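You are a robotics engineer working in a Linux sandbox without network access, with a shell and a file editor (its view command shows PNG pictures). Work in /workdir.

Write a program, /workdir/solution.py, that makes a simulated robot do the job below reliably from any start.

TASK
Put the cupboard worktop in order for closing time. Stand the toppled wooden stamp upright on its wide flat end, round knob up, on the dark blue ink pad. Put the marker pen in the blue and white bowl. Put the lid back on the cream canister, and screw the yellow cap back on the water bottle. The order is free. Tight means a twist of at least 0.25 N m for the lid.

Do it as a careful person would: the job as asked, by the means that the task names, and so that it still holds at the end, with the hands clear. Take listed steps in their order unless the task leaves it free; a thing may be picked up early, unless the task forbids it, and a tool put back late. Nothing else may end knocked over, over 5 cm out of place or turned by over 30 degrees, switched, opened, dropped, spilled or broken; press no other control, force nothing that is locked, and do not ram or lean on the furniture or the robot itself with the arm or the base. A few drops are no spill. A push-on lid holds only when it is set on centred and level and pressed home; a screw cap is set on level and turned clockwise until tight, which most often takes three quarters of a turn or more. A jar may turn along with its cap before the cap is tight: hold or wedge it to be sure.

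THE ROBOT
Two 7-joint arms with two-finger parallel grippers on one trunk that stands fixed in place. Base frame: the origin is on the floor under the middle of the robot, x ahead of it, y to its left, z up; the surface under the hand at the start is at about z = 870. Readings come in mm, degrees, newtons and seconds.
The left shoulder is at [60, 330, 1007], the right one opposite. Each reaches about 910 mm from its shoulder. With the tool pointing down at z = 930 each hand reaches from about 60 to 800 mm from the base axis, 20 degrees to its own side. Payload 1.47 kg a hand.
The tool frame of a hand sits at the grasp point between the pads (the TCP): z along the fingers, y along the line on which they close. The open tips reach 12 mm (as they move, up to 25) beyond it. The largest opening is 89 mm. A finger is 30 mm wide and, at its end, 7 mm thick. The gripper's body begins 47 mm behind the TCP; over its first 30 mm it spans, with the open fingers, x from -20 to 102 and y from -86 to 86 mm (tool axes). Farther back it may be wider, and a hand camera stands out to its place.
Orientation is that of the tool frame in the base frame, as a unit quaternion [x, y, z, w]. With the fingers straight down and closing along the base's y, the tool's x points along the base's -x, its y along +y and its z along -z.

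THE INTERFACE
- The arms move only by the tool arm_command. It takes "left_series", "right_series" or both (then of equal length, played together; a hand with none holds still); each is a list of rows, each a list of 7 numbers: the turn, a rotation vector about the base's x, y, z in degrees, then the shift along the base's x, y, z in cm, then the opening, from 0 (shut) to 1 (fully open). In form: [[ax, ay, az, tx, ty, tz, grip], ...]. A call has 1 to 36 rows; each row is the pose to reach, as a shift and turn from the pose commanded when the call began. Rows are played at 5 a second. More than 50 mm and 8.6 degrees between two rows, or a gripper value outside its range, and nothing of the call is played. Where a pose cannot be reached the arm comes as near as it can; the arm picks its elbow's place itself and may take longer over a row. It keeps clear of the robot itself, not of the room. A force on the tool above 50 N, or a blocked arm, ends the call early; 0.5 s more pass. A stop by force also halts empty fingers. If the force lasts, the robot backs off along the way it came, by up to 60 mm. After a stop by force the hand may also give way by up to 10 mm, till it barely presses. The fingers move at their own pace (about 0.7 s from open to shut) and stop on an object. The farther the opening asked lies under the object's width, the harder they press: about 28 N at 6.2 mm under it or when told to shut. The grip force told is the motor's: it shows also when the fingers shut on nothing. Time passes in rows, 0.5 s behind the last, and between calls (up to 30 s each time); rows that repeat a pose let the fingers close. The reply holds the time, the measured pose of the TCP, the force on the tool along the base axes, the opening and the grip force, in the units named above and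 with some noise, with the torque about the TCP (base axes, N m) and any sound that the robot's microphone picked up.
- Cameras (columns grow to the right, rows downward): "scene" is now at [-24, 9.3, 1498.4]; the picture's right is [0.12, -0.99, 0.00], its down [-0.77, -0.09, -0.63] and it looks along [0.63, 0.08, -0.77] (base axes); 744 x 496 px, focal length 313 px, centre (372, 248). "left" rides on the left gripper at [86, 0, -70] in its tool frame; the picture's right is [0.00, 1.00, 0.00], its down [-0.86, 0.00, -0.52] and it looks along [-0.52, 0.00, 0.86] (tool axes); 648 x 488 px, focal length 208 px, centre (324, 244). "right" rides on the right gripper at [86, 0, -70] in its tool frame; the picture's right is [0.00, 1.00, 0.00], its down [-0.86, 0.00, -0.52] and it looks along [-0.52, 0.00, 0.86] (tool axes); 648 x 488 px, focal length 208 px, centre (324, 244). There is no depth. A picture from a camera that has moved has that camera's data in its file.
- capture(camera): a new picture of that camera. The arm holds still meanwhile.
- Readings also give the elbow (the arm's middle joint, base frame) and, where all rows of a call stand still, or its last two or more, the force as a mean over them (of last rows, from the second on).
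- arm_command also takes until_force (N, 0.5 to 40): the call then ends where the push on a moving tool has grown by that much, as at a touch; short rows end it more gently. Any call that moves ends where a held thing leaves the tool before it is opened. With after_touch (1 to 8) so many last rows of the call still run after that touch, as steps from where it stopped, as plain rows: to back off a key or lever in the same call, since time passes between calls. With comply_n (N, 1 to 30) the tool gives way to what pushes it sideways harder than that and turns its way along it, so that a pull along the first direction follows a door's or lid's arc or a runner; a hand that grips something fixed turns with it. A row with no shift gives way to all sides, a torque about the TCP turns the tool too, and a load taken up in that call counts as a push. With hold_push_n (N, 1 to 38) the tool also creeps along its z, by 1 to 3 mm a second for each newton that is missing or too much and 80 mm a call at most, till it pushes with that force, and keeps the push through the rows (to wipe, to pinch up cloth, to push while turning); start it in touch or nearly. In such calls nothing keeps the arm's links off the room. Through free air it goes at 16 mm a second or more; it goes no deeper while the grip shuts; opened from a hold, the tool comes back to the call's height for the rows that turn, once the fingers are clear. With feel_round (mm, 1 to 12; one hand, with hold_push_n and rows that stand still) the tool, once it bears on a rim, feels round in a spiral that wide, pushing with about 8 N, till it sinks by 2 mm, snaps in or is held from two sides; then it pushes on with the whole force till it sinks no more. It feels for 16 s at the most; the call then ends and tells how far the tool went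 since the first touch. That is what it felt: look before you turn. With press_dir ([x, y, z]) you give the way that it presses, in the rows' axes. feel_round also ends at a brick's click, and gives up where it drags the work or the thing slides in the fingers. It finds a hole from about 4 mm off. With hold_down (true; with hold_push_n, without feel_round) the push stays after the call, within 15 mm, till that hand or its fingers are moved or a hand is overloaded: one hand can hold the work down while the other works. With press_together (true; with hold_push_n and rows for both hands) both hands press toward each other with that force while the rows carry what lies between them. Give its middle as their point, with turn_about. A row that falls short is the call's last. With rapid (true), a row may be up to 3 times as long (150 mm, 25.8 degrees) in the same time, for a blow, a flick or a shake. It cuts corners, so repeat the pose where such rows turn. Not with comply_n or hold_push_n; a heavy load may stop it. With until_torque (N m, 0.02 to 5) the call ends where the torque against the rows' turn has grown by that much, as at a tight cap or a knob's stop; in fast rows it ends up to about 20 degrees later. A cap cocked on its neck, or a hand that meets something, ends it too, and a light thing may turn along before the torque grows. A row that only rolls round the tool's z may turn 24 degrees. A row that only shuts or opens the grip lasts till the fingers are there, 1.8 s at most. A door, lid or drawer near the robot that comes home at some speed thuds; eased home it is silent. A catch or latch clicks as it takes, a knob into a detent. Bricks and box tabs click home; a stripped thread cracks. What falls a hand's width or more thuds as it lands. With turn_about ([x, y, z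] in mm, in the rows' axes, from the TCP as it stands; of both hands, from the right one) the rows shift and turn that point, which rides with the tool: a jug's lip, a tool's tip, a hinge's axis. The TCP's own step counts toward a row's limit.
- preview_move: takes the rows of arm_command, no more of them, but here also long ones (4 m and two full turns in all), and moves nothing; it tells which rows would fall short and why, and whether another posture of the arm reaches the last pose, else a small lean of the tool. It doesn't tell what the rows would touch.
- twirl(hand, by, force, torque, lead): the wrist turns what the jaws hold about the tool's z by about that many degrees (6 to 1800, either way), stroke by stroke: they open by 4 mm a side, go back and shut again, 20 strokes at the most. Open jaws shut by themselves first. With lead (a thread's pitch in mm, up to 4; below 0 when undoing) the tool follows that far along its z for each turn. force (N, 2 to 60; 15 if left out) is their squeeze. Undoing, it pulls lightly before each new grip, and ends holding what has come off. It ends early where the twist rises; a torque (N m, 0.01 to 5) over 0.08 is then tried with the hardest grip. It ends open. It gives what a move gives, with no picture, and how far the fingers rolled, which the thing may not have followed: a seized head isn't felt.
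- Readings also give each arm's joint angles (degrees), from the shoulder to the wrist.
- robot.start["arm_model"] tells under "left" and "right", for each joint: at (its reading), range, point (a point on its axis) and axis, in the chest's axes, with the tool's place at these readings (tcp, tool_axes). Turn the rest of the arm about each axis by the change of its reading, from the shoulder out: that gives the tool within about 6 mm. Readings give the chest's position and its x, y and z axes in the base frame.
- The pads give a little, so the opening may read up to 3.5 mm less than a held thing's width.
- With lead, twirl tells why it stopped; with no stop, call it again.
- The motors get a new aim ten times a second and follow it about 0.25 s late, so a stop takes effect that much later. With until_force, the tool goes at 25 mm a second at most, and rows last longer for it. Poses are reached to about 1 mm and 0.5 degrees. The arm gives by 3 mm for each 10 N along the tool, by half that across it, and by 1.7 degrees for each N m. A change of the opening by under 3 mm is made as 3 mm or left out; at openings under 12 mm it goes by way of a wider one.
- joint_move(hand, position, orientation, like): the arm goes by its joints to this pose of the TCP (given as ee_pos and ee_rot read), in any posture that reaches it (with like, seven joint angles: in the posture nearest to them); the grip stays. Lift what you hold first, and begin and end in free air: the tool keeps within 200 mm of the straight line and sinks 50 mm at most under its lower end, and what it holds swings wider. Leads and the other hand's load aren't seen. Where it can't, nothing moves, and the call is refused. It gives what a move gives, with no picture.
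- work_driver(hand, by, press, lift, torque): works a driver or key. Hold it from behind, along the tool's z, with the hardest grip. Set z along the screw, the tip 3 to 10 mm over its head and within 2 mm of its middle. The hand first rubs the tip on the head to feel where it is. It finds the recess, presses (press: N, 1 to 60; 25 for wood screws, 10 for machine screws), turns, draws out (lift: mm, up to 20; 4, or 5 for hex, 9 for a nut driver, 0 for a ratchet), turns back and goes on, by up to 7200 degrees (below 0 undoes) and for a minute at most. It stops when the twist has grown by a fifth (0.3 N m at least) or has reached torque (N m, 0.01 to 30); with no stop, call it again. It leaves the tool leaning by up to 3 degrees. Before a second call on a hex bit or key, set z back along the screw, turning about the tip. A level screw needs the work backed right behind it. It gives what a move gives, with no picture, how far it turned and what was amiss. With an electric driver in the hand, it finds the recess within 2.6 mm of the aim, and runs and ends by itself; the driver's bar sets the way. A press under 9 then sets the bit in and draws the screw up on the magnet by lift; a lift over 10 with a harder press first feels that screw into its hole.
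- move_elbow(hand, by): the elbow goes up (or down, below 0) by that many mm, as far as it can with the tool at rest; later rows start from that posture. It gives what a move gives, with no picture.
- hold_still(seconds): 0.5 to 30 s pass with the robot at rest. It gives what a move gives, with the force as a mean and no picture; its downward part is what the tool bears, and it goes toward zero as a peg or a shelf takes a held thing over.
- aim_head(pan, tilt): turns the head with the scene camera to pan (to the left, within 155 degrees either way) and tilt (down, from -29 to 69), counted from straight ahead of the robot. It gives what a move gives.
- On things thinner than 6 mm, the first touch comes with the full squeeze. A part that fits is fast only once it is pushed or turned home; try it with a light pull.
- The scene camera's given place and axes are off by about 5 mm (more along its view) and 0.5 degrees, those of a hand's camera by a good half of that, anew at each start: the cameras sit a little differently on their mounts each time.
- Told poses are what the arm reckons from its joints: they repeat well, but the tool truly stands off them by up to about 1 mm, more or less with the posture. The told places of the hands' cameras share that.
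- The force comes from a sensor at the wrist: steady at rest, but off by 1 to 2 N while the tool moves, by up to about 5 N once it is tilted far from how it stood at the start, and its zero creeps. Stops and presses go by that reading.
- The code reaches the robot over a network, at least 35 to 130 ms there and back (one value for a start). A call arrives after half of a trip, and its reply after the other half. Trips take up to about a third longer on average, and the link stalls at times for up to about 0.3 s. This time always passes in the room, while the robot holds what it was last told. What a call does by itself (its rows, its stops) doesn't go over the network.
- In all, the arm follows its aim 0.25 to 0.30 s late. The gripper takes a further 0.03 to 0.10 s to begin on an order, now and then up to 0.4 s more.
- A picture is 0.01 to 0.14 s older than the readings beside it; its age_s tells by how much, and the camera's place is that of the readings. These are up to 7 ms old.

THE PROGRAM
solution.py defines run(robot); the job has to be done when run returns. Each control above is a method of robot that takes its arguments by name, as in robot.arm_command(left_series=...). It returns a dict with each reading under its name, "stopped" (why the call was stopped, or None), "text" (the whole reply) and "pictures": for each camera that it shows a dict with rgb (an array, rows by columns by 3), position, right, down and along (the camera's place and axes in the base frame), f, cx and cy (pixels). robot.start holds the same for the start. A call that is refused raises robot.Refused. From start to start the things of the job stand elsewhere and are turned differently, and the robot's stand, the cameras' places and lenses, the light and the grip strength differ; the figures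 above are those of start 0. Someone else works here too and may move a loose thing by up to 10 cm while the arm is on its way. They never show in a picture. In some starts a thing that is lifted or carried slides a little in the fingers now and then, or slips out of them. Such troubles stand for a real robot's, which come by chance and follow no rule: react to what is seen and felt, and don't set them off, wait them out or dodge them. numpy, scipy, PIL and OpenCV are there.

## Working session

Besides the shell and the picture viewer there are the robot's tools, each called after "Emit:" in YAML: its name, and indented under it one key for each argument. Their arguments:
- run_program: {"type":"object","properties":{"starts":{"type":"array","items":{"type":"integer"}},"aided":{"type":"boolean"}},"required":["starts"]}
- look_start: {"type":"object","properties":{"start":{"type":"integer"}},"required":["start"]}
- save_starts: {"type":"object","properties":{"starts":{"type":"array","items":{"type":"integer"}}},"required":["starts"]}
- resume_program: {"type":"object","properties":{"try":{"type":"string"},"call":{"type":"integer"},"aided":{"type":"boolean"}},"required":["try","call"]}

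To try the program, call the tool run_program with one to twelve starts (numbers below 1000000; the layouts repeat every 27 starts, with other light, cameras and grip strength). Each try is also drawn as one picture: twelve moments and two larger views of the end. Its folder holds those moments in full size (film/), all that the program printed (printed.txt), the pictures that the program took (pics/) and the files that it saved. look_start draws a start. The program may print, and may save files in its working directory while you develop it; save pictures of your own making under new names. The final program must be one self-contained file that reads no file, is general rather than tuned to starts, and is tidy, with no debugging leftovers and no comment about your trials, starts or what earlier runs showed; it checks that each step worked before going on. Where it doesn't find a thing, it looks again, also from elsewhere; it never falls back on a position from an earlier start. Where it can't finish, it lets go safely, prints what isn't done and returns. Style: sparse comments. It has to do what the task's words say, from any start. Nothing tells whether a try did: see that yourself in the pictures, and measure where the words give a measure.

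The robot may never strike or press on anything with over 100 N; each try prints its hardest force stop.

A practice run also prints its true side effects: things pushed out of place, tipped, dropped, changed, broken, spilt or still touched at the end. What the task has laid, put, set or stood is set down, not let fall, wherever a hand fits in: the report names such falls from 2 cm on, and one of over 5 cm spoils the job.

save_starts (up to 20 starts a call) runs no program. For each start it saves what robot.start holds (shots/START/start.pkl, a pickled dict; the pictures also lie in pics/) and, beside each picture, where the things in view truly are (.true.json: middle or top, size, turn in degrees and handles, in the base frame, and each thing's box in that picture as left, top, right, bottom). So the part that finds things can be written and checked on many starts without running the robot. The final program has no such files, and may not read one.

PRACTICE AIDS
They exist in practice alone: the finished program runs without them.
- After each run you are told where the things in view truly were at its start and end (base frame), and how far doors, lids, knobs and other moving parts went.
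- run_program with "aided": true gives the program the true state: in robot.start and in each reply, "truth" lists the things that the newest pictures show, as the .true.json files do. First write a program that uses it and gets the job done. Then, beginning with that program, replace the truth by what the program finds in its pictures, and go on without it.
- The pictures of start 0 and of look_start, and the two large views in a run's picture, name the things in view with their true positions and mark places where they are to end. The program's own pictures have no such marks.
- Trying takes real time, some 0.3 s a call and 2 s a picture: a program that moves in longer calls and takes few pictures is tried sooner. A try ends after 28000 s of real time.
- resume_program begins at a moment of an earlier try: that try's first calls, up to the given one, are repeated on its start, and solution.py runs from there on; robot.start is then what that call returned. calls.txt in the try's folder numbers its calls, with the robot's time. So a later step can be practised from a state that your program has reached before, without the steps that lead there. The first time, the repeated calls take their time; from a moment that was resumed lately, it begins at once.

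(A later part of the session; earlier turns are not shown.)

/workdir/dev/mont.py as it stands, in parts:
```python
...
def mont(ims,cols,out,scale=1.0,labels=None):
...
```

```bash
cd /workdir && sed -n 1,260p src/50_worker.py
```

```text
# ---------------------------------------------------------------- moving and looking

WORKTOP = (190, 880, -520, 460)
SPHERE = np.vstack([lathe([(0.7, -0.7), (1, 0), (0.7, 0.7)], 8), EZ, -EZ])
FINDING_ORDER = ("canister", "bowl", "lid", "pad", "roll", "spray", "cap", "bottle", "stamp", "pen")


def around(p, reach):
    return p[0] - reach, p[0] + reach, p[1] - reach, p[1] + reach


def differs(name, a, b, by):
    points = np.vstack([cue.points for cue in KINDS[name].cues if cue.sign > 0])
    if KINDS[name].symmetry != 360:
        points = points[:1] * 0
    return np.linalg.norm(a(points) - b(points), axis=1).max() > by


class Worker:
    """The robot, and what it knows of the worktop."""

    def __init__(self, robot):
        self.robot, self.state = robot, dict(robot.start)
        chest = Pose(np.array(self.state["chest position"]), np.array(self.state["chest axes"]).T)
        self.arms = {hand: Arm(self.state["arm_model"][hand], chest) for hand in HANDS}
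        self.mounts = {camera: np.zeros(6) for camera in ("scene", *HANDS)}
        self.seats = {hand: self.tool(hand).inverse()(self.state["pictures"][hand]["position"]) for hand in HANDS}
        self.aims = {hand: self.tool(hand) for hand in HANDS}
        self.grips = dict.fromkeys(HANDS, SPAN)
        self.at, self.loads, self.spots = {}, {}, None
        self.placed, self.parked, self.sightings = set(), set(), dict.fromkeys(HANDS, 0.25)
        self.wall, self.sounds, self.bottle_lift, self.cap_upturned, self.setbacks = np.inf, "", 0.0, False, 0

    def call(self, control, **arguments):
        try:
            reply = getattr(self.robot, control)(**arguments)
        except self.robot.Refused as refusal:
            raise Trouble(f"{control} was refused: {refusal}")
        self.state.update(reply)
        self.sounds += reply.get("heard", "") + " "
        return reply

    def tool(self, hand):
        return Pose(np.array(self.state[hand + "_ee_pos"], float),
                    Rotation.from_quat(self.state[hand + "_ee_rot"]).as_matrix())

    def joints(self, hand):
        return np.array(self.state[hand + "_joint angles"], float)

    def opening(self, hand):
        return self.state[hand + "_opening"]

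    def held(self, hand):
        return self.tool(hand) @ self.loads[hand].grasp

    def play(self, hand, steps, **guards):
        grip = float(np.clip(self.grips[hand] / SPAN, 0, 1))
        rows = [[*map(float, turn), *map(float, shift / 10), grip] for turn, shift in steps]
        reply = self.call("arm_command", **{hand + "_series": rows}, **guards)
        aim = Pose(self.aims[hand].p + steps[-1][1], spin(steps[-1][0]) @ self.aims[hand].R)
        short = any("out of reach" in key for key in reply) or not aim.near(self.tool(hand), 8, 3)
        lost = short or reply["stopped"] or "hold_push_n" in guards
        self.aims[hand] = self.tool(hand) if lost else aim
        self.check_load(hand)
        return reply

    def stand(self, hand, rows, **guards):
        return self.play(hand, [(0 * EZ, 0 * EZ)] * rows, **guards)

    def move(self, hand, goal, pace=40.0, feel=None):
        """Moves the tool straight to a pose, `pace` mm a row; with `feel` (N), tells whether a touch ended it."""
        self.parked.discard(hand)
        for _ in range(3):
            shift, turn = goal.p - self.aims[hand].p, turn_between(self.aims[hand].R, goal.R)
            size = max(np.linalg.norm(shift) / pace, np.linalg.norm(turn) / min(8, pace / 2))
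            if size < 0.01:
                return False
            count = int(size) + 1
            steps = [(turn * t, shift * t) for t in np.minimum(np.arange(1, count + 2) / count, 1)[:36]]
            stopped = self.play(hand, steps, **({"until_force": feel} if feel else {}))["stopped"]
            if stopped and not feel:
                raise Trouble(f"the {hand} hand was stopped: {stopped}")
            if stopped or (count <= 36 and goal.near(self.tool(hand), 8, 3)):
                return bool(stopped)
        raise Trouble(f"the {hand} hand fell short of its goal")

    def settle(self, hand, goal):
        for _ in range(3):
            if goal.near(self.tool(hand), 0.8, 0.6):
                break
            self.aims[hand] = self.tool(hand)
            self.move(hand, goal, 15)

    def spread(self, hand, opening):
        self.grips[hand] = opening
        self.stand(hand, 2)

    def check_load(self, hand):
        load = self.loads.get(hand)
        if load and self.opening(hand) < load.width / 2:
            del self.loads[hand]
            raise Trouble(f"the {load.name} slipped out of the fingers")

    def room(self, hand, skip=(), other=None):
        other = self.joints(OTHER[hand]) if other is None else other
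        things = {name: pose for name, pose in self.at.items() if name not in skip}
        if "stamp" in things:
            things["foot"] = things["stamp"]
        balls = self.arms[OTHER[hand]].balls(other, SPAN)
        balls[:4, 3] += 50  # The controller keeps this far from the other upper arm.
        return Room(things, self.wall, balls)

    def plan(self, hand, task):
        # After setbacks the choice is varied, as the same way might fail in the same way.
        whims = np.random.default_rng(self.setbacks).uniform(0, 10 * min(self.setbacks, 3), len(task.options))
        task = task._replace(options=[(cost + whim, key) for (cost, key), whim in zip(task.options, whims)])
        return plan(hand, self.arms[hand], self.room(hand), task, self.joints(hand), self.opening(hand))

    def set_out(self, way, opening):
        """Follows a plan up to the pose over its route; False if the controller knows no such way."""
        hand, (out, raised, entry, _) = way.hand, way.lead
        pace = 28 if hand in self.loads else 42
        for pose in (out, raised):
            if np.linalg.norm(pose.p - self.tool(hand).p) > 8:
                self.move(hand, pose, pace)
        if hand not in self.loads:
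            self.grips[hand] = opening
        if way.posture is None:
            self.move(hand, entry, pace)
            return True
        try:
            stopped = self.call("joint_move", hand=hand, position=entry.p.tolist(), like=way.posture.tolist(),
                                orientation=Rotation.from_matrix(entry.R).as_quat().tolist())["stopped"]
        except Trouble:
            return False
        self.parked.discard(hand)
        self.aims[hand] = self.tool(hand) if stopped else entry
        self.stand(hand, 1)
        if stopped:
            raise Trouble(f"the {hand} arm was stopped: {stopped}")
        return True

    def go(self, hand, task):
        """Goes to the start of one of the task's routes and returns that route, or None if there is no way."""
        for _ in range(3):
            way = self.plan(hand, task)
            if way is None:
                break
            if self.set_out(way, task.opening):
                self.move(hand, way.lead[-1], 28)
                return task.route(way.key)
            task = without(task, way.key)
        return None

    def lift(self, hand, by):
        tool = self.aims[hand] = self.tool(hand)
        self.move(hand, aloft(self.arms[hand], tool, min(tool.p[2] + by, HIGH + 60)), 8, feel=12)

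    def park(self, hand):
        for _ in range(6):
            load = self.loads.get(hand)
            if hand in self.parked or (not load and self.go(hand, parking(hand))):
                break
            if self.go(hand, drawing_back(hand, self.tool(hand).R, load)):
                if not load:
                    self.go(hand, parking(hand))
                break
            self.lift(hand, 50)
        else:
            raise Trouble(f"the {hand} arm has no free way back")
        self.parked.add(hand)

    def view(self, camera, picture, target=None):
        """A picture without what the arms cover; given a target, without what they cover of that thing."""
        if camera in HANDS:
            picture = {**picture, "position": self.tool(camera)(self.seats[camera])}
        view, parts, depth = View(camera, picture, self.mounts[camera]), [], np.inf
        if target:
            depth = np.linalg.norm(self.at[target](KINDS[target].outlines[0].points.mean(0)) - view.told.p)
        for hand in HANDS:
            if hand == camera:
                parts += [self.tool(hand)(part) for part in gripper_parts(self.opening(hand))]
            else:
                balls = self.arms[hand].balls(self.joints(hand), self.opening(hand))
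                parts += [b[:3] + b[3] * SPHERE for b in balls if np.linalg.norm(b[:3] - view.told.p) < depth]
        if camera in HANDS and self.sightings[camera] < 0.5 and self.opening(camera) > SPAN - 0.6:
            self.calibrate(camera, view)
        return view.hiding(parts)

    def calibrate(self, hand, view):
        """Finds how a hand's camera sits on its mount from the clearest sight of the open fingers so far."""
        before = view.mount.copy()
        quality = fit({"fingers": self.tool(hand)}, [view], [0] * 6, None, [hand], (12, 6, 3, 1.5))[1]["fingers"]
        if quality > self.sightings[hand]:
            self.sightings[hand] = quality
        else:
            view.mount[:] = before

    def look(self, camera, target=None):
        return self.view(camera, self.call("capture", camera=camera)["pictures"][camera], target)

    def past_loads(self, view):
        return view.hiding([self.held(hand)(np.vstack([o.points for o in KINDS[load.name].outlines]))
                            for hand, load in self.loads.items() if load.name != "bottle"])

    def fitted(self, name, pose, views):
        """A thing's pose as fitted to the pictures, and the share of its outline that bears it out."""
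        poses, quality = fit({name: pose}, views)
        if name == "stamp" and abs(pose.R[2, 1]) > 0.85 and "pad" in self.at:
            for _ in range(2):
                rest = propped(poses[name], self.at["pad"])
                if not rest.near(poses[name], 1, 1):
                    poses, quality = fit({name: rest}, views, (30, 30, 0.5, 5, 5, 30), STANDING.shifted(rest(KNOB)))
        return poses[name], quality[name]

    def find(self, name, views, area=WORKTOP, least=0.5):
        others = Room({n: pose for n, pose in self.at.items() if n != name and not self.together(n, name)})
        poses = search(name, views, area, TOP, others)
        if name in ("stamp", "cap", "pen") and "pad" in self.at:
            parts = [EZ * 15, KINDS[name].cues[0].points.mean(0)]
            poses += [pose for pose in search(name, views, around(self.at["pad"].p, 80), TOP + PAD_H, others)
                      if over_pad(pose(parts), self.at["pad"]).any()]
        if name == "lid" and name in self.placed:
            poses += search(name, views, area, TOP + LID_SEAT, others)
        # The cloth's corners and the print on labels are yellow too, but lack the cap's outline.
        best, most = None, 0.62 if name == "cap" else 0.0
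        for pose in poses:
            pose, quality = self.fitted(name, pose, views)
            value = score(name, pose, views)[0]
            if value > least and value * (0.5 + quality) > most:
                best, most = pose, value * (0.5 + quality)
        return best

    def together(self, a, b):
        return any({a, b} == {name, HOMES[name]} for name in self.placed - {"stamp"})

    def loose(self):
        """The things that can be looked for; of two that are put together, one leads."""
        led = {"cap": "cap", "lid": "canister", "pen": "pen"}
        skip = [led.get(name) for name in self.placed] + [load.name for load in self.loads.values()]
        return [name for name in FINDING_ORDER if name not in skip]

    def note(self, name, pose):
        for other in self.at:
            if self.together(name, other):
                self.at[other] = self.at[other].shifted((pose.p - self.at[name].p) * [1, 1, 0])
        self.at[name] = pose

    def survey(self, views, names=None):
        """Finds things anew, and returns those that these views do not show."""
        missing = []
        for name in names or self.loose():
            pose = self.find(name, views)
            if pose:
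                self.note(name, pose)
            else:
                missing.append(name)
        backs = {"bowl": BOWL_R, "spray": 40, "lid": LID_R, "bottle": BOTTLE_R, "canister": CANISTER_R}
        self.wall = max([self.at[n].p[0] + size for n, size in backs.items() if n in self.at] + [740])
        return missing
```

```bash
cd /workdir && sed -n 1,175p src/60_jobs.py
```

```text
# ---------------------------------------------------------------- the jobs

class Tidier(Worker):
    def arrive(self, way, opening):
        """Follows a plan to its end; False if it has to be made anew, as when a look on the way shows a change."""
        if not self.set_out(way, opening):
            self.park(way.hand)
            return False
        if self.refresh([self.past_loads(self.look(camera)) for camera in (way.hand, "scene")]):
            return False
        self.move(way.hand, way.lead[-1], 24)
        return True

    def approach(self, hand, name, make_task, choose=None):
        """Goes to the start of a route aimed at a thing, watching for changes; returns the route as seen from there."""
        for _ in range(5):
            task = make_task()
            way = choose() if choose else self.plan(hand, task)
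            if way is None:
                raise Trouble(f"no free way to the {name}")
            if not self.arrive(way, task.opening):
                continue
            planned, view = self.at[name], self.look(hand, name)
            if hand in self.loads:
                self.measure_load(hand, view)
            if any(load.name == name for load in self.loads.values()):
                pose, quality = self.fitted(name, planned, [self.past_loads(view)])
                trust = 0.0 if quality < 0.2 else 0.4 if apart(pose.p, planned.p) < 4 else 1.0
                self.at[name] = planned.shifted(trust * (pose.p - planned.p))
            else:
                self.locate(name, [self.past_loads(view)])
            task = make_task()
            route = task.route(way.key)
            gap, reach = extremes(self.arms[hand], self.room(hand), task, [route])
            if gap[0] > 0 and reach[0] < 647 and not differs(name, planned, self.at[name], 12):
                return route
        raise Trouble(f"the hand could not be set over the {name}")

    def confirm(self, hand, name, tolerance):
        """Makes sure that a thing has not moved while the hand came down to it."""
        expected = self.at[name]
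        self.locate(name, [self.past_loads(self.look(hand, name))], 0.24)
        if apart(expected.p, self.at[name].p) > tolerance:
            raise Trouble(f"the {name} has moved")

    def close_on(self, hand, name, route, width):
        (before, grasp), opening = route[:2], self.grips[hand]
        self.move(hand, before, 15)
        blocked = self.move(hand, grasp, 4, feel=4) and np.linalg.norm(self.tool(hand).p - grasp.p) > 4
        if not blocked:
            self.settle(hand, grasp)
            self.spread(hand, 0)
        if blocked or abs(self.opening(hand) - width) > max(4, width / 8):
            self.spread(hand, opening)
            self.move(hand, before, 10)
            raise Trouble(f"the fingers did not get round the {name}")
        self.loads[hand] = Load(name, self.tool(hand).inverse() @ self.at[name], self.opening(hand), self.at[name])

    def let_go(self, hand, slack):
        self.at[self.loads[hand].name] = self.held(hand)
        self.spread(hand, min(self.loads.pop(hand).width + slack, SPAN))

    def best_pick(self, hand, name, grasping, placing):
        """A plan to take a thing in such a way that it can then be put in its place."""
        task, best = grasping(self.at), None
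        for _ in range(8):
            pick = self.plan(hand, task)
            if pick is None or (best and pick.cost > best.cost - 20):
                break
            load = Load(name, task.route(pick.key)[-1].inverse() @ self.at[name], task.width, self.at[name])
            place = plan(hand, self.arms[hand], self.room(hand, [name]), placing(self.at, load), pick.final, load.width)
            if place:
                best = cheapest([best, pick._replace(cost=pick.cost + place.cost)])
            task = without(task, pick.key)
        return best

    def take(self, name, graspings, placing, hands=HANDS):
        picks = [(self.best_pick(hand, name, grasping, placing), grasping) for hand in hands for grasping in graspings]
        pick, grasping = min(picks, key=lambda item: item[0].cost if item[0] else np.inf)
        if pick is None:
            raise NoWay(f"neither hand can bring the {name} to its place")
        hand, ready = pick.hand, [pick]
        route = self.approach(hand, name, lambda: grasping(self.at),
                              lambda: ready.pop() if ready else self.best_pick(hand, name, grasping, placing))
        self.close_on(hand, name, route, grasping(self.at).width)
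        del self.at[name]
        self.move(hand, self.tool(hand).shifted(EZ * 35), 10)
        self.measure_load(hand, self.look(hand))
        return hand

    def bring(self, hand, placing, target):
        return self.approach(hand, target, lambda: placing(self.at, self.loads[hand]))

    def bottle_shifts(self, hand):
        """Shifts that leave room to turn the cap with this hand, the least first."""
        bottle, room = self.at["bottle"], Room(self.at)
        turns = np.array([pointing_down(yaw) for yaw in ROUND])
        for draw, swerve in [(0, 0), *product((35, 70, 110, 160, 210, 260, 310), (0, -15, 15, -35, 35, -70, 70))]:
            shift = draw * heading(bearing(self.arms[hand].points[0] - bottle.p) + swerve)
            path = np.linspace(bottle.p, bottle.p + shift, 12)
            lifts = [lift for lift in (4, 22, 66) if room.gap(path + EZ * (lift + 40), 43, ["bottle"]).min() > 0
                     and room.gap(path[:, None] + lathe([(BOTTLE_R, lift)], 12), 2, ["bottle"]).min() > 0]
            landing = room.gap(path[-1] + lathe([(BOTTLE_R, 5), (0, 5)], 12), 8, ["bottle"]).min()
            sweep = hand_gap(room, Task([], None, 46, 46, ("bottle",)), np.tile(path[-1] + EZ * 230, (24, 1)), turns)
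            if sweep.min() > 0 and not draw:
                yield shift
            elif sweep.min() > 0 and lifts and landing > 0 and WORKTOP[0] + 70 < path[-1, 0] and abs(path[-1, 1]) < 330:
                yield shift + EZ * lifts[0]

    def choose_capping(self):
        """Which hand caps, from where the other holds the bottle, how it shifts it, and whether it goes first."""
        options, cap = [], Load("cap", Pose(EZ * CAP_GRASP, DOWN), 2 * CAP_R)
        trials = [(np.linalg.norm(s[:2]) / 3 + s[2] / 2 + 20 * s.any(), hand, s)
                  for hand in HANDS for s in self.bottle_shifts(hand)]
        for effort, hand, shift in sorted(trials, key=lambda trial: trial[0]):
            if options and min(option[0] for option in options) < 60 + effort:
                break
            for way in np.arange(0, 141, 20) * SIDE[hand]:
                hold = self.plan(OTHER[hand], holding_bottle(self.at, way, shift))
                if hold is None:
                    continue
                arm, room = self.arms[hand], self.room(hand, other=hold.final)
                room.things["bottle"] = self.at["bottle"].shifted(shift * [1, 1, 0])
                top = plan(hand, arm, room, capping(room.things, cap))
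                first = top and plan(hand, arm, room, taking_cap(self.at), self.joints(hand))
                pick = first or (top and self.plan(hand, taking_cap(self.at)))
                if pick:
                    cost = hold.cost + top.cost + pick.cost + effort + (0 if first else 45)
                    options.append((cost, hand, way, shift, bool(first)))
        if not options:
            raise NoWay("the hands cannot get at the cap and the bottle together")
        return min(options, key=lambda option: option[0])[1:]

    def shift_bottle(self, hand, shift):
        if np.linalg.norm(shift[:2]) > 5:
            start = self.tool(hand)
            up, across, down = (start.shifted(step) for step in hop(shift))
            self.move(hand, up, 6)
            self.move(hand, across, 8)
            self.move(hand, down.shifted(-EZ * 3), 3, feel=3)
            self.note("bottle", self.at["bottle"].shifted(shift * [1, 1, 0]))

    def hold_bottle(self, hand, way, shift):
        route = self.approach(hand, "bottle", lambda: holding_bottle(self.at, way, shift))
        self.move(hand, route[0], 15)
        if self.move(hand, route[1], 5, feel=4):
            raise Trouble("the fingers met something over the bottle")
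        self.confirm(hand, "bottle", 6)
        self.close_on(hand, "bottle", route[1:], BOTTLE_WAIST)
        self.bottle_lift = shift[2]
        self.shift_bottle(hand, shift)

    def release_bottle(self, hand):
        self.shift_bottle(hand, at_height(self.loads[hand].source.p - self.held(hand).p, self.bottle_lift))
        self.let_go(hand, SPAN)
        self.at["bottle"] = self.at["bottle"].upright(TOP)
        self.move(hand, backed(self.tool(hand), 10).shifted(EZ * 130), 12)

    def lower(self, hand, over):
        """Lowers the load by way of a pose till it touches, and returns the height of its foot over the worktop."""
        if not self.move(hand, over, 5, feel=5):
            self.settle(hand, over)
            if not self.move(hand, over.shifted(-EZ * 40), 2, feel=4):
                raise Trouble(f"nothing was felt under the {self.loads[hand].name}")
        return self.height(hand)

    def height(self, hand):
        return self.held(hand).p[2] - TOP

    def twirl(self, hand, **arguments):
        reply = self.call("twirl", hand=hand, **arguments)
        self.aims[hand] = self.tool(hand)
        return reply["stopped"] or "", reply.get("fingers rolled", 0.0)

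    def cap_is_over_neck(self, hand):
```

```bash
cd /workdir && sed -n 300,420p src/60_jobs.py; ls runs/045_start345/pics | tail -40; cat dev/mont.py
```

```text
        self.move(hand, over, 15)
        if self.move(hand, release, 3, feel=3) and self.tool(hand).p[2] > release.p[2] + 12:
            raise Trouble("the pen met something over the bowl")
        self.confirm(hand, "bowl", 14)
        self.let_go(hand, 17)
        self.move(hand, away, 10)
        if not self.pen_shows(hand):
            self.lift(hand, 80)
            self.spread(hand, SPAN)
            if not self.pen_shows(hand):
                del self.at["pen"]
                raise Trouble("the pen is not in the bowl")
        self.placed.add("pen")

    def stamp_stands(self):
        foot = "stamp" in self.at and self.at["pad"].inverse() @ self.at["stamp"]
        return foot and foot.lean < 12 and np.hypot(*foot.p[:2]) < 18

    def stand_stamp(self):
        if not self.stamp_stands():
            hand = self.take("stamp", [taking_knob, taking_foot], standing_stamp)
            over, release, _ = self.bring(hand, standing_stamp, "pad")
            self.move(hand, over, 15)
            if self.lower(hand, release.shifted(EZ * 10)) > PAD_H + 14:
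                raise Trouble("the stamp met something over the pad")
            self.let_go(hand, 17)
            self.move(hand, backed(self.tool(hand), 60), 8)
            self.park(hand)
            del self.at["stamp"]
            self.take_stock()
            if not self.stamp_stands():
                raise Trouble("the stamp does not stand on the pad")
        self.placed.add("stamp")

    def put_down(self, hand):
        for _ in range(4):
            task = laying_out(self.at, self.loads[hand], self.spots)
            way = self.plan(hand, task)
            if way is None:
                self.park(hand)
            elif self.arrive(way, task.opening):
                break
        else:
            raise Trouble(f"there is no place to set the {self.loads[hand].name} down")
        self.lower(hand, task.route(way.key)[1])
        self.let_go(hand, 17)
        self.move(hand, backed(self.tool(hand), 60), 10)

    def finish(self, name):
        job = {"cap": self.cap_bottle, "lid": self.lid_canister, "pen": self.put_pen_away, "stamp": self.stand_stamp}
        try:
            job[name]()
        except NoWay:
            if self.loads:
                raise
            print(f"The {name} is laid out in a clear place first.")
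            self.put_down(self.take(name, any_holds(name, self.at[name]), partial(laying_out, spots=self.spots)))
            self.take_stock()
            job[name]()
        self.refresh(self.overview())

    def recover(self):
        """Frees both hands, sets down what is still held and takes stock anew."""
        for hand in sorted(HANDS, key=lambda h: abs(self.tool(h).R[2, 2]), reverse=True):
            if hand in self.loads and self.loads[hand].name == "bottle":
                self.release_bottle(hand)
            elif hand in self.loads and hand not in self.parked:
                self.lift(hand, 40)
            # A load stays low unless the other arm needs the room.
            if hand not in self.loads or OTHER[hand] not in self.parked:
                self.park(hand)
        for hand in list(self.loads):
            self.put_down(hand)
        self.take_stock()

    def give_up(self, hand):
        """Sets down whatever the hand holds on what is below it, and draws the hand back."""
        if hand in self.loads and self.move(hand, self.tool(hand).shifted(-EZ * (self.height(hand) + 20)), 5, feel=4):
            self.let_go(hand, 28)
            self.lift(hand, 130)
        self.park(hand)

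    def attempt(self, step, *arguments):
        try:
            step(*arguments)
        except Trouble as trouble:
            print(f"Trouble: {trouble}.")
            self.setbacks += 1
            return False
        return True

    def regroup(self):
        if not any(self.attempt(self.recover) for _ in range(3)):
            for hand in HANDS:
                self.attempt(self.give_up, hand)
            return self.attempt(self.recover)
        return True

    def tidy(self):
        if not (self.attempt(self.get_ready) or self.regroup()):
            return
        for name in [name for repeats in (2, 2, 1) for name in HOMES for _ in range(repeats)]:
            if name not in self.placed and name in self.at and HOMES[name] in self.at:
                if not (self.attempt(self.finish, name) or self.regroup()):
                    return
            if "stamp" in self.placed and not self.stamp_stands():
                self.placed.remove("stamp")


def run(robot):
    tidier = Tidier(robot)
    tidier.tidy()
    for name, wanted in WANTED.items():
        if name not in tidier.placed:
            print(f"Not done: the {name} is not {wanted}.")
175_scene.json
175_scene.png
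176_left.json
176_left.png
177_right.json
177_right.png
180_left.json
180_left.png
185_right.json
185_right.png
192_left.json
192_left.png
193_scene.json
193_scene.png
195_left.json
195_left.png
200_left.json
200_left.png
203_left.json
203_left.png
204_scene.json
204_scene.png
206_left.json
206_left.png
215_scene.json
215_scene.png
216_left.json
216_left.png
217_right.json
217_right.png
220_left.json
220_left.png
225_right.json
225_right.png
228_scene.json
228_scene.png
229_left.json
229_left.png
230_right.json
230_right.png
import pickle,sys,cv2,numpy as np
def mont(ims,cols,out,scale=1.0,labels=None):
    ims=[cv2.resize(i,None,fx=scale,fy=scale,interpolation=cv2.INTER_AREA if scale<1 else cv2.INTER_CUBIC) if scale!=1 else i.copy() for i in ims]
    h=max(i.shape[0] for i in ims);w=max(i.shape[1] for i in ims)
    rows=(len(ims)+cols-1)//cols
    M=np.zeros((rows*h,cols*w,3),np.uint8)
    for k,i in enumerate(ims):
        i=np.ascontiguousarray(i)
        if labels: cv2.putText(i,str(labels[k]),(4,16),0,0.55,(255,0,0),2)
        M[k//cols*h:k//cols*h+i.shape[0],k%cols*w:k%cols*w+i.shape[1]]=i
    cv2.imwrite(out,M[...,::-1])
if __name__=='__main__':
    cam=sys.argv[1]; ss=[int(a) for a in sys.argv[2:]]
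    ims=[pickle.load(open(f'shots/{s}/start.pkl','rb'))['pictures'][cam]['rgb'] for s in ss]
    if cam=='scene': ims=[i[90:400,100:660] for i in ims]
    mont(ims,3,'/tmp/m.png',1 if cam=='scene' else 0.85,ss)
```

```bash
cd /workdir && ls runs/045_start345/pics | grep png | tr '\n' ' '; echo; sed -n 176,204p runs/045_start345/calls.txt | tr '\n' ';'; echo; ls runs/045_start339/pics | grep png | tr '\n' ' '; echo; sed -n 135,232p runs/045_start339/calls.txt | tr '\n' ';'
```

```text
000_left.png 000_right.png 000_scene.png 010_scene.png 011_left.png 012_right.png 016_left.png 022_right.png 029_right.png 030_scene.png 032_right.png 036_right.png 041_left.png 042_scene.png 044_left.png 050_left.png 054_left.png 055_scene.png 057_left.png 058_scene.png 060_left.png 064_left.png 078_scene.png 079_left.png 080_right.png 082_right.png 083_scene.png 085_right.png 091_right.png 094_right.png 096_scene.png 097_right.png 103_right.png 113_scene.png 114_left.png 115_right.png 117_right.png 118_scene.png 120_right.png 126_right.png 129_right.png 130_scene.png 131_right.png 134_right.png 137_right.png 141_scene.png 142_left.png 143_right.png 147_left.png 148_scene.png 150_left.png 155_left.png 159_left.png 160_scene.png 161_left.png 164_left.png 165_scene.png 175_scene.png 176_left.png 177_right.png 180_left.png 185_right.png 192_left.png 193_scene.png 195_left.png 200_left.png 203_left.png 204_scene.png 206_left.png 215_scene.png 216_left.png 217_right.png 220_left.png 225_right.png 228_scene.png 229_left.png 230_right.png 
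176 374.5 s arm_command;177 374.6 s capture;178 374.8 s capture;179 377.1 s arm_command;180 377.2 s capture;181 378.3 s arm_command;182 380.5 s arm_command;183 382.5 s arm_command;184 383.8 s arm_command;185 386.2 s arm_command;186 388.5 s arm_command;187 393.1 s joint_move;188 394.2 s arm_command;189 394.3 s capture;190 394.4 s capture;191 394.5 s capture;192 397.1 s arm_command;193 398.4 s arm_command;194 398.5 s capture;195 399.8 s arm_command;196 402.0 s arm_command;197 406.5 s arm_command;198 407.7 s arm_command;199 407.8 s capture;200 409.1 s arm_command;201 413.5 s arm_command;202 417.4 s capture;203 417.6 s capture;204 417.7 s capture;
000_left.png 000_right.png 000_scene.png 009_scene.png 010_left.png 011_right.png 015_left.png 021_right.png 027_left.png 028_scene.png 030_left.png 034_left.png 039_right.png 040_scene.png 042_right.png 048_right.png 052_right.png 053_scene.png 054_right.png 058_right.png 071_scene.png 072_left.png 073_right.png 075_right.png 076_scene.png 078_right.png 084_right.png 087_right.png 088_scene.png 089_right.png 097_right.png 107_scene.png 108_left.png 109_right.png 112_right.png 113_scene.png 115_right.png 122_right.png 125_right.png 126_scene.png 128_right.png 131_right.png 134_right.png 138_right.png 141_scene.png 142_left.png 143_right.png 147_right.png 148_scene.png 150_right.png 155_right.png 159_right.png 160_scene.png 162_right.png 165_right.png 166_scene.png 177_scene.png 178_left.png 179_right.png 182_left.png 187_right.png 194_left.png 195_scene.png 197_left.png 206_scene.png 207_left.png 208_right.png 211_left.png 216_right.png 221_left.png 222_scene.png 224_left.png 229_left.png 232_left.png 233_scene.png 234_left.png 244_scene.png 245_left.png 246_right.png 249_left.png 254_right.png 257_scene.png 258_left.png 259_right.png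 
135 290.5 s arm_command;136 293.7 s arm_command;137 293.8 s capture;138 293.9 s capture;139 296.1 s arm_command;140 296.2 s capture;141 298.7 s arm_command;142 302.6 s arm_command;143 302.6 s capture;144 302.7 s capture;145 304.3 s arm_command;146 307.1 s arm_command;147 308.1 s arm_command;148 310.3 s arm_command;149 311.5 s arm_command;150 313.7 s arm_command;151 316.0 s arm_command;152 320.8 s joint_move;153 322.0 s arm_command;154 322.1 s capture;155 322.2 s capture;156 322.3 s capture;157 324.9 s arm_command;158 326.1 s arm_command;159 326.1 s capture;160 327.4 s arm_command;161 329.8 s arm_command;162 334.2 s arm_command;163 335.4 s arm_command;164 335.5 s capture;165 336.8 s arm_command;166 341.2 s arm_command;167 360.4 s joint_move;168 361.4 s arm_command;169 361.5 s capture;170 361.6 s capture;171 364.7 s arm_command;172 364.8 s capture;173 365.8 s arm_command;174 370.3 s arm_command;175 372.0 s arm_command;176 373.5 s arm_command;177 375.8 s arm_command;178 380.3 s joint_move;179 381.7 s arm_command;180 381.8 s capture;181 381.9 s capture;182 382.0 s capture;183 387.1 s arm_command;184 388.3 s arm_command;185 388.3 s capture;186 389.6 s arm_command;187 394.2 s arm_command;188 396.6 s arm_command;189 398.1 s arm_command;190 398.1 s capture;191 399.4 s arm_command;192 401.6 s arm_command;193 419.5 s arm_command;194 419.5 s capture;195 419.6 s capture;196 423.4 s arm_command;197 423.6 s capture;198 424.7 s arm_command;199 429.1 s arm_command;200 431.0 s arm_command;201 432.6 s arm_command;202 432.7 s capture;203 434.6 s arm_command;204 437.8 s arm_command;205 437.8 s capture;206 437.9 s capture;207 438.1 s capture;208 439.1 s arm_command;209 441.4 s arm_command;210 442.3 s arm_command;211 443.3 s arm_command;212 445.4 s arm_command;213 446.6 s arm_command;214 449.0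 s arm_command;215 451.7 s arm_command;216 455.1 s arm_command;217 455.1 s capture;218 455.2 s capture;219 455.4 s capture;220 460.3 s arm_command;221 461.5 s arm_command;222 461.6 s capture;223 462.8 s arm_command;224 467.4 s arm_command;225 469.9 s arm_command;226 471.3 s arm_command;227 471.4 s capture;228 472.7 s arm_command;229 474.9 s arm_command;230 479.3 s capture;231 479.4 s capture;232 479.5 s capture;
```

```bash
cd /workdir && cat > /tmp/mm.py <<'E'
import sys,cv2
sys.path.insert(0,'dev')
from mont import mont
fs=sys.argv[1:]
mont([cv2.imread('runs/'+f)[...,::-1] for f in fs],3,'/tmp/m.png',0.7,[f.split('start')[1].replace('/pics/',' ') for f in fs])
E
python3 /tmp/mm.py 045_start345/pics/{159_left,161_left,164_left}.png 045_start339/pics/{159_right,162_right,165_right}.png; ls runs/044_start324/pics | grep png | tr '\n' ' '; echo; ls runs/044_start330/pics | grep png | tr '\n' ' '
```

```text
000_left.png 000_right.png 000_scene.png 009_scene.png 010_left.png 011_right.png 015_left.png 021_right.png 028_right.png 029_scene.png 031_right.png 035_right.png 040_left.png 041_scene.png 043_left.png 049_left.png 053_left.png 054_scene.png 055_left.png 059_left.png 073_scene.png 074_left.png 075_right.png 077_right.png 078_scene.png 080_right.png 086_right.png 090_right.png 091_scene.png 092_right.png 098_right.png 108_scene.png 109_left.png 110_right.png 112_right.png 113_scene.png 115_right.png 123_scene.png 124_left.png 125_right.png 128_left.png 134_right.png 139_right.png 140_scene.png 142_right.png 149_right.png 152_right.png 153_scene.png 154_right.png 157_right.png 160_right.png 164_right.png 167_scene.png 168_left.png 169_right.png 173_left.png 174_scene.png 176_left.png 181_left.png 185_left.png 186_scene.png 187_left.png 191_left.png 192_scene.png 203_scene.png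 204_left.png 205_right.png 208_left.png 213_right.png 220_left.png 221_scene.png 223_left.png 228_left.png 234_scene.png 235_left.png 236_right.png 239_left.png 244_right.png 250_left.png 251_scene.png 253_left.png 258_left.png 262_left.png 263_scene.png 265_left.png 269_left.png 270_scene.png 279_scene.png 280_left.png 281_right.png 284_left.png 288_right.png 293_right.png 294_scene.png 296_right.png 302_right.png 305_right.png 306_scene.png 308_right.png 318_scene.png 319_left.png 320_right.png 323_left.png 328_right.png 331_scene.png 332_left.png 333_right.png 
000_left.png 000_right.png 000_scene.png 010_scene.png 011_left.png 012_right.png 016_left.png 022_right.png 028_left.png 029_scene.png 031_left.png 035_left.png 040_right.png 041_scene.png 043_right.png 049_right.png 054_right.png 055_scene.png 056_right.png 060_right.png 064_right.png 078_scene.png 079_left.png 080_right.png 082_right.png 083_scene.png 085_right.png 091_right.png 095_right.png 096_scene.png 097_right.png 103_right.png 113_scene.png 114_left.png 115_right.png 117_left.png 118_scene.png 120_left.png 126_left.png 129_left.png 130_scene.png 132_left.png 135_left.png 138_left.png 142_scene.png 143_left.png 144_right.png 148_left.png 149_scene.png 151_left.png 156_left.png 160_left.png 161_scene.png 162_left.png 165_left.png 166_scene.png 177_scene.png 178_left.png 179_right.png 182_left.png 187_right.png 194_left.png 195_scene.png 197_left.png 207_scene.png 208_left.png 209_right.png 212_left.png 217_right.png 223_left.png 224_scene.png 226_left.png 231_left.png 234_left.png 235_scene.png 236_left.png 244_scene.png 245_left.png 246_right.png 249_left.png 254_right.png 257_scene.png 258_left.png 259_right.png 
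```

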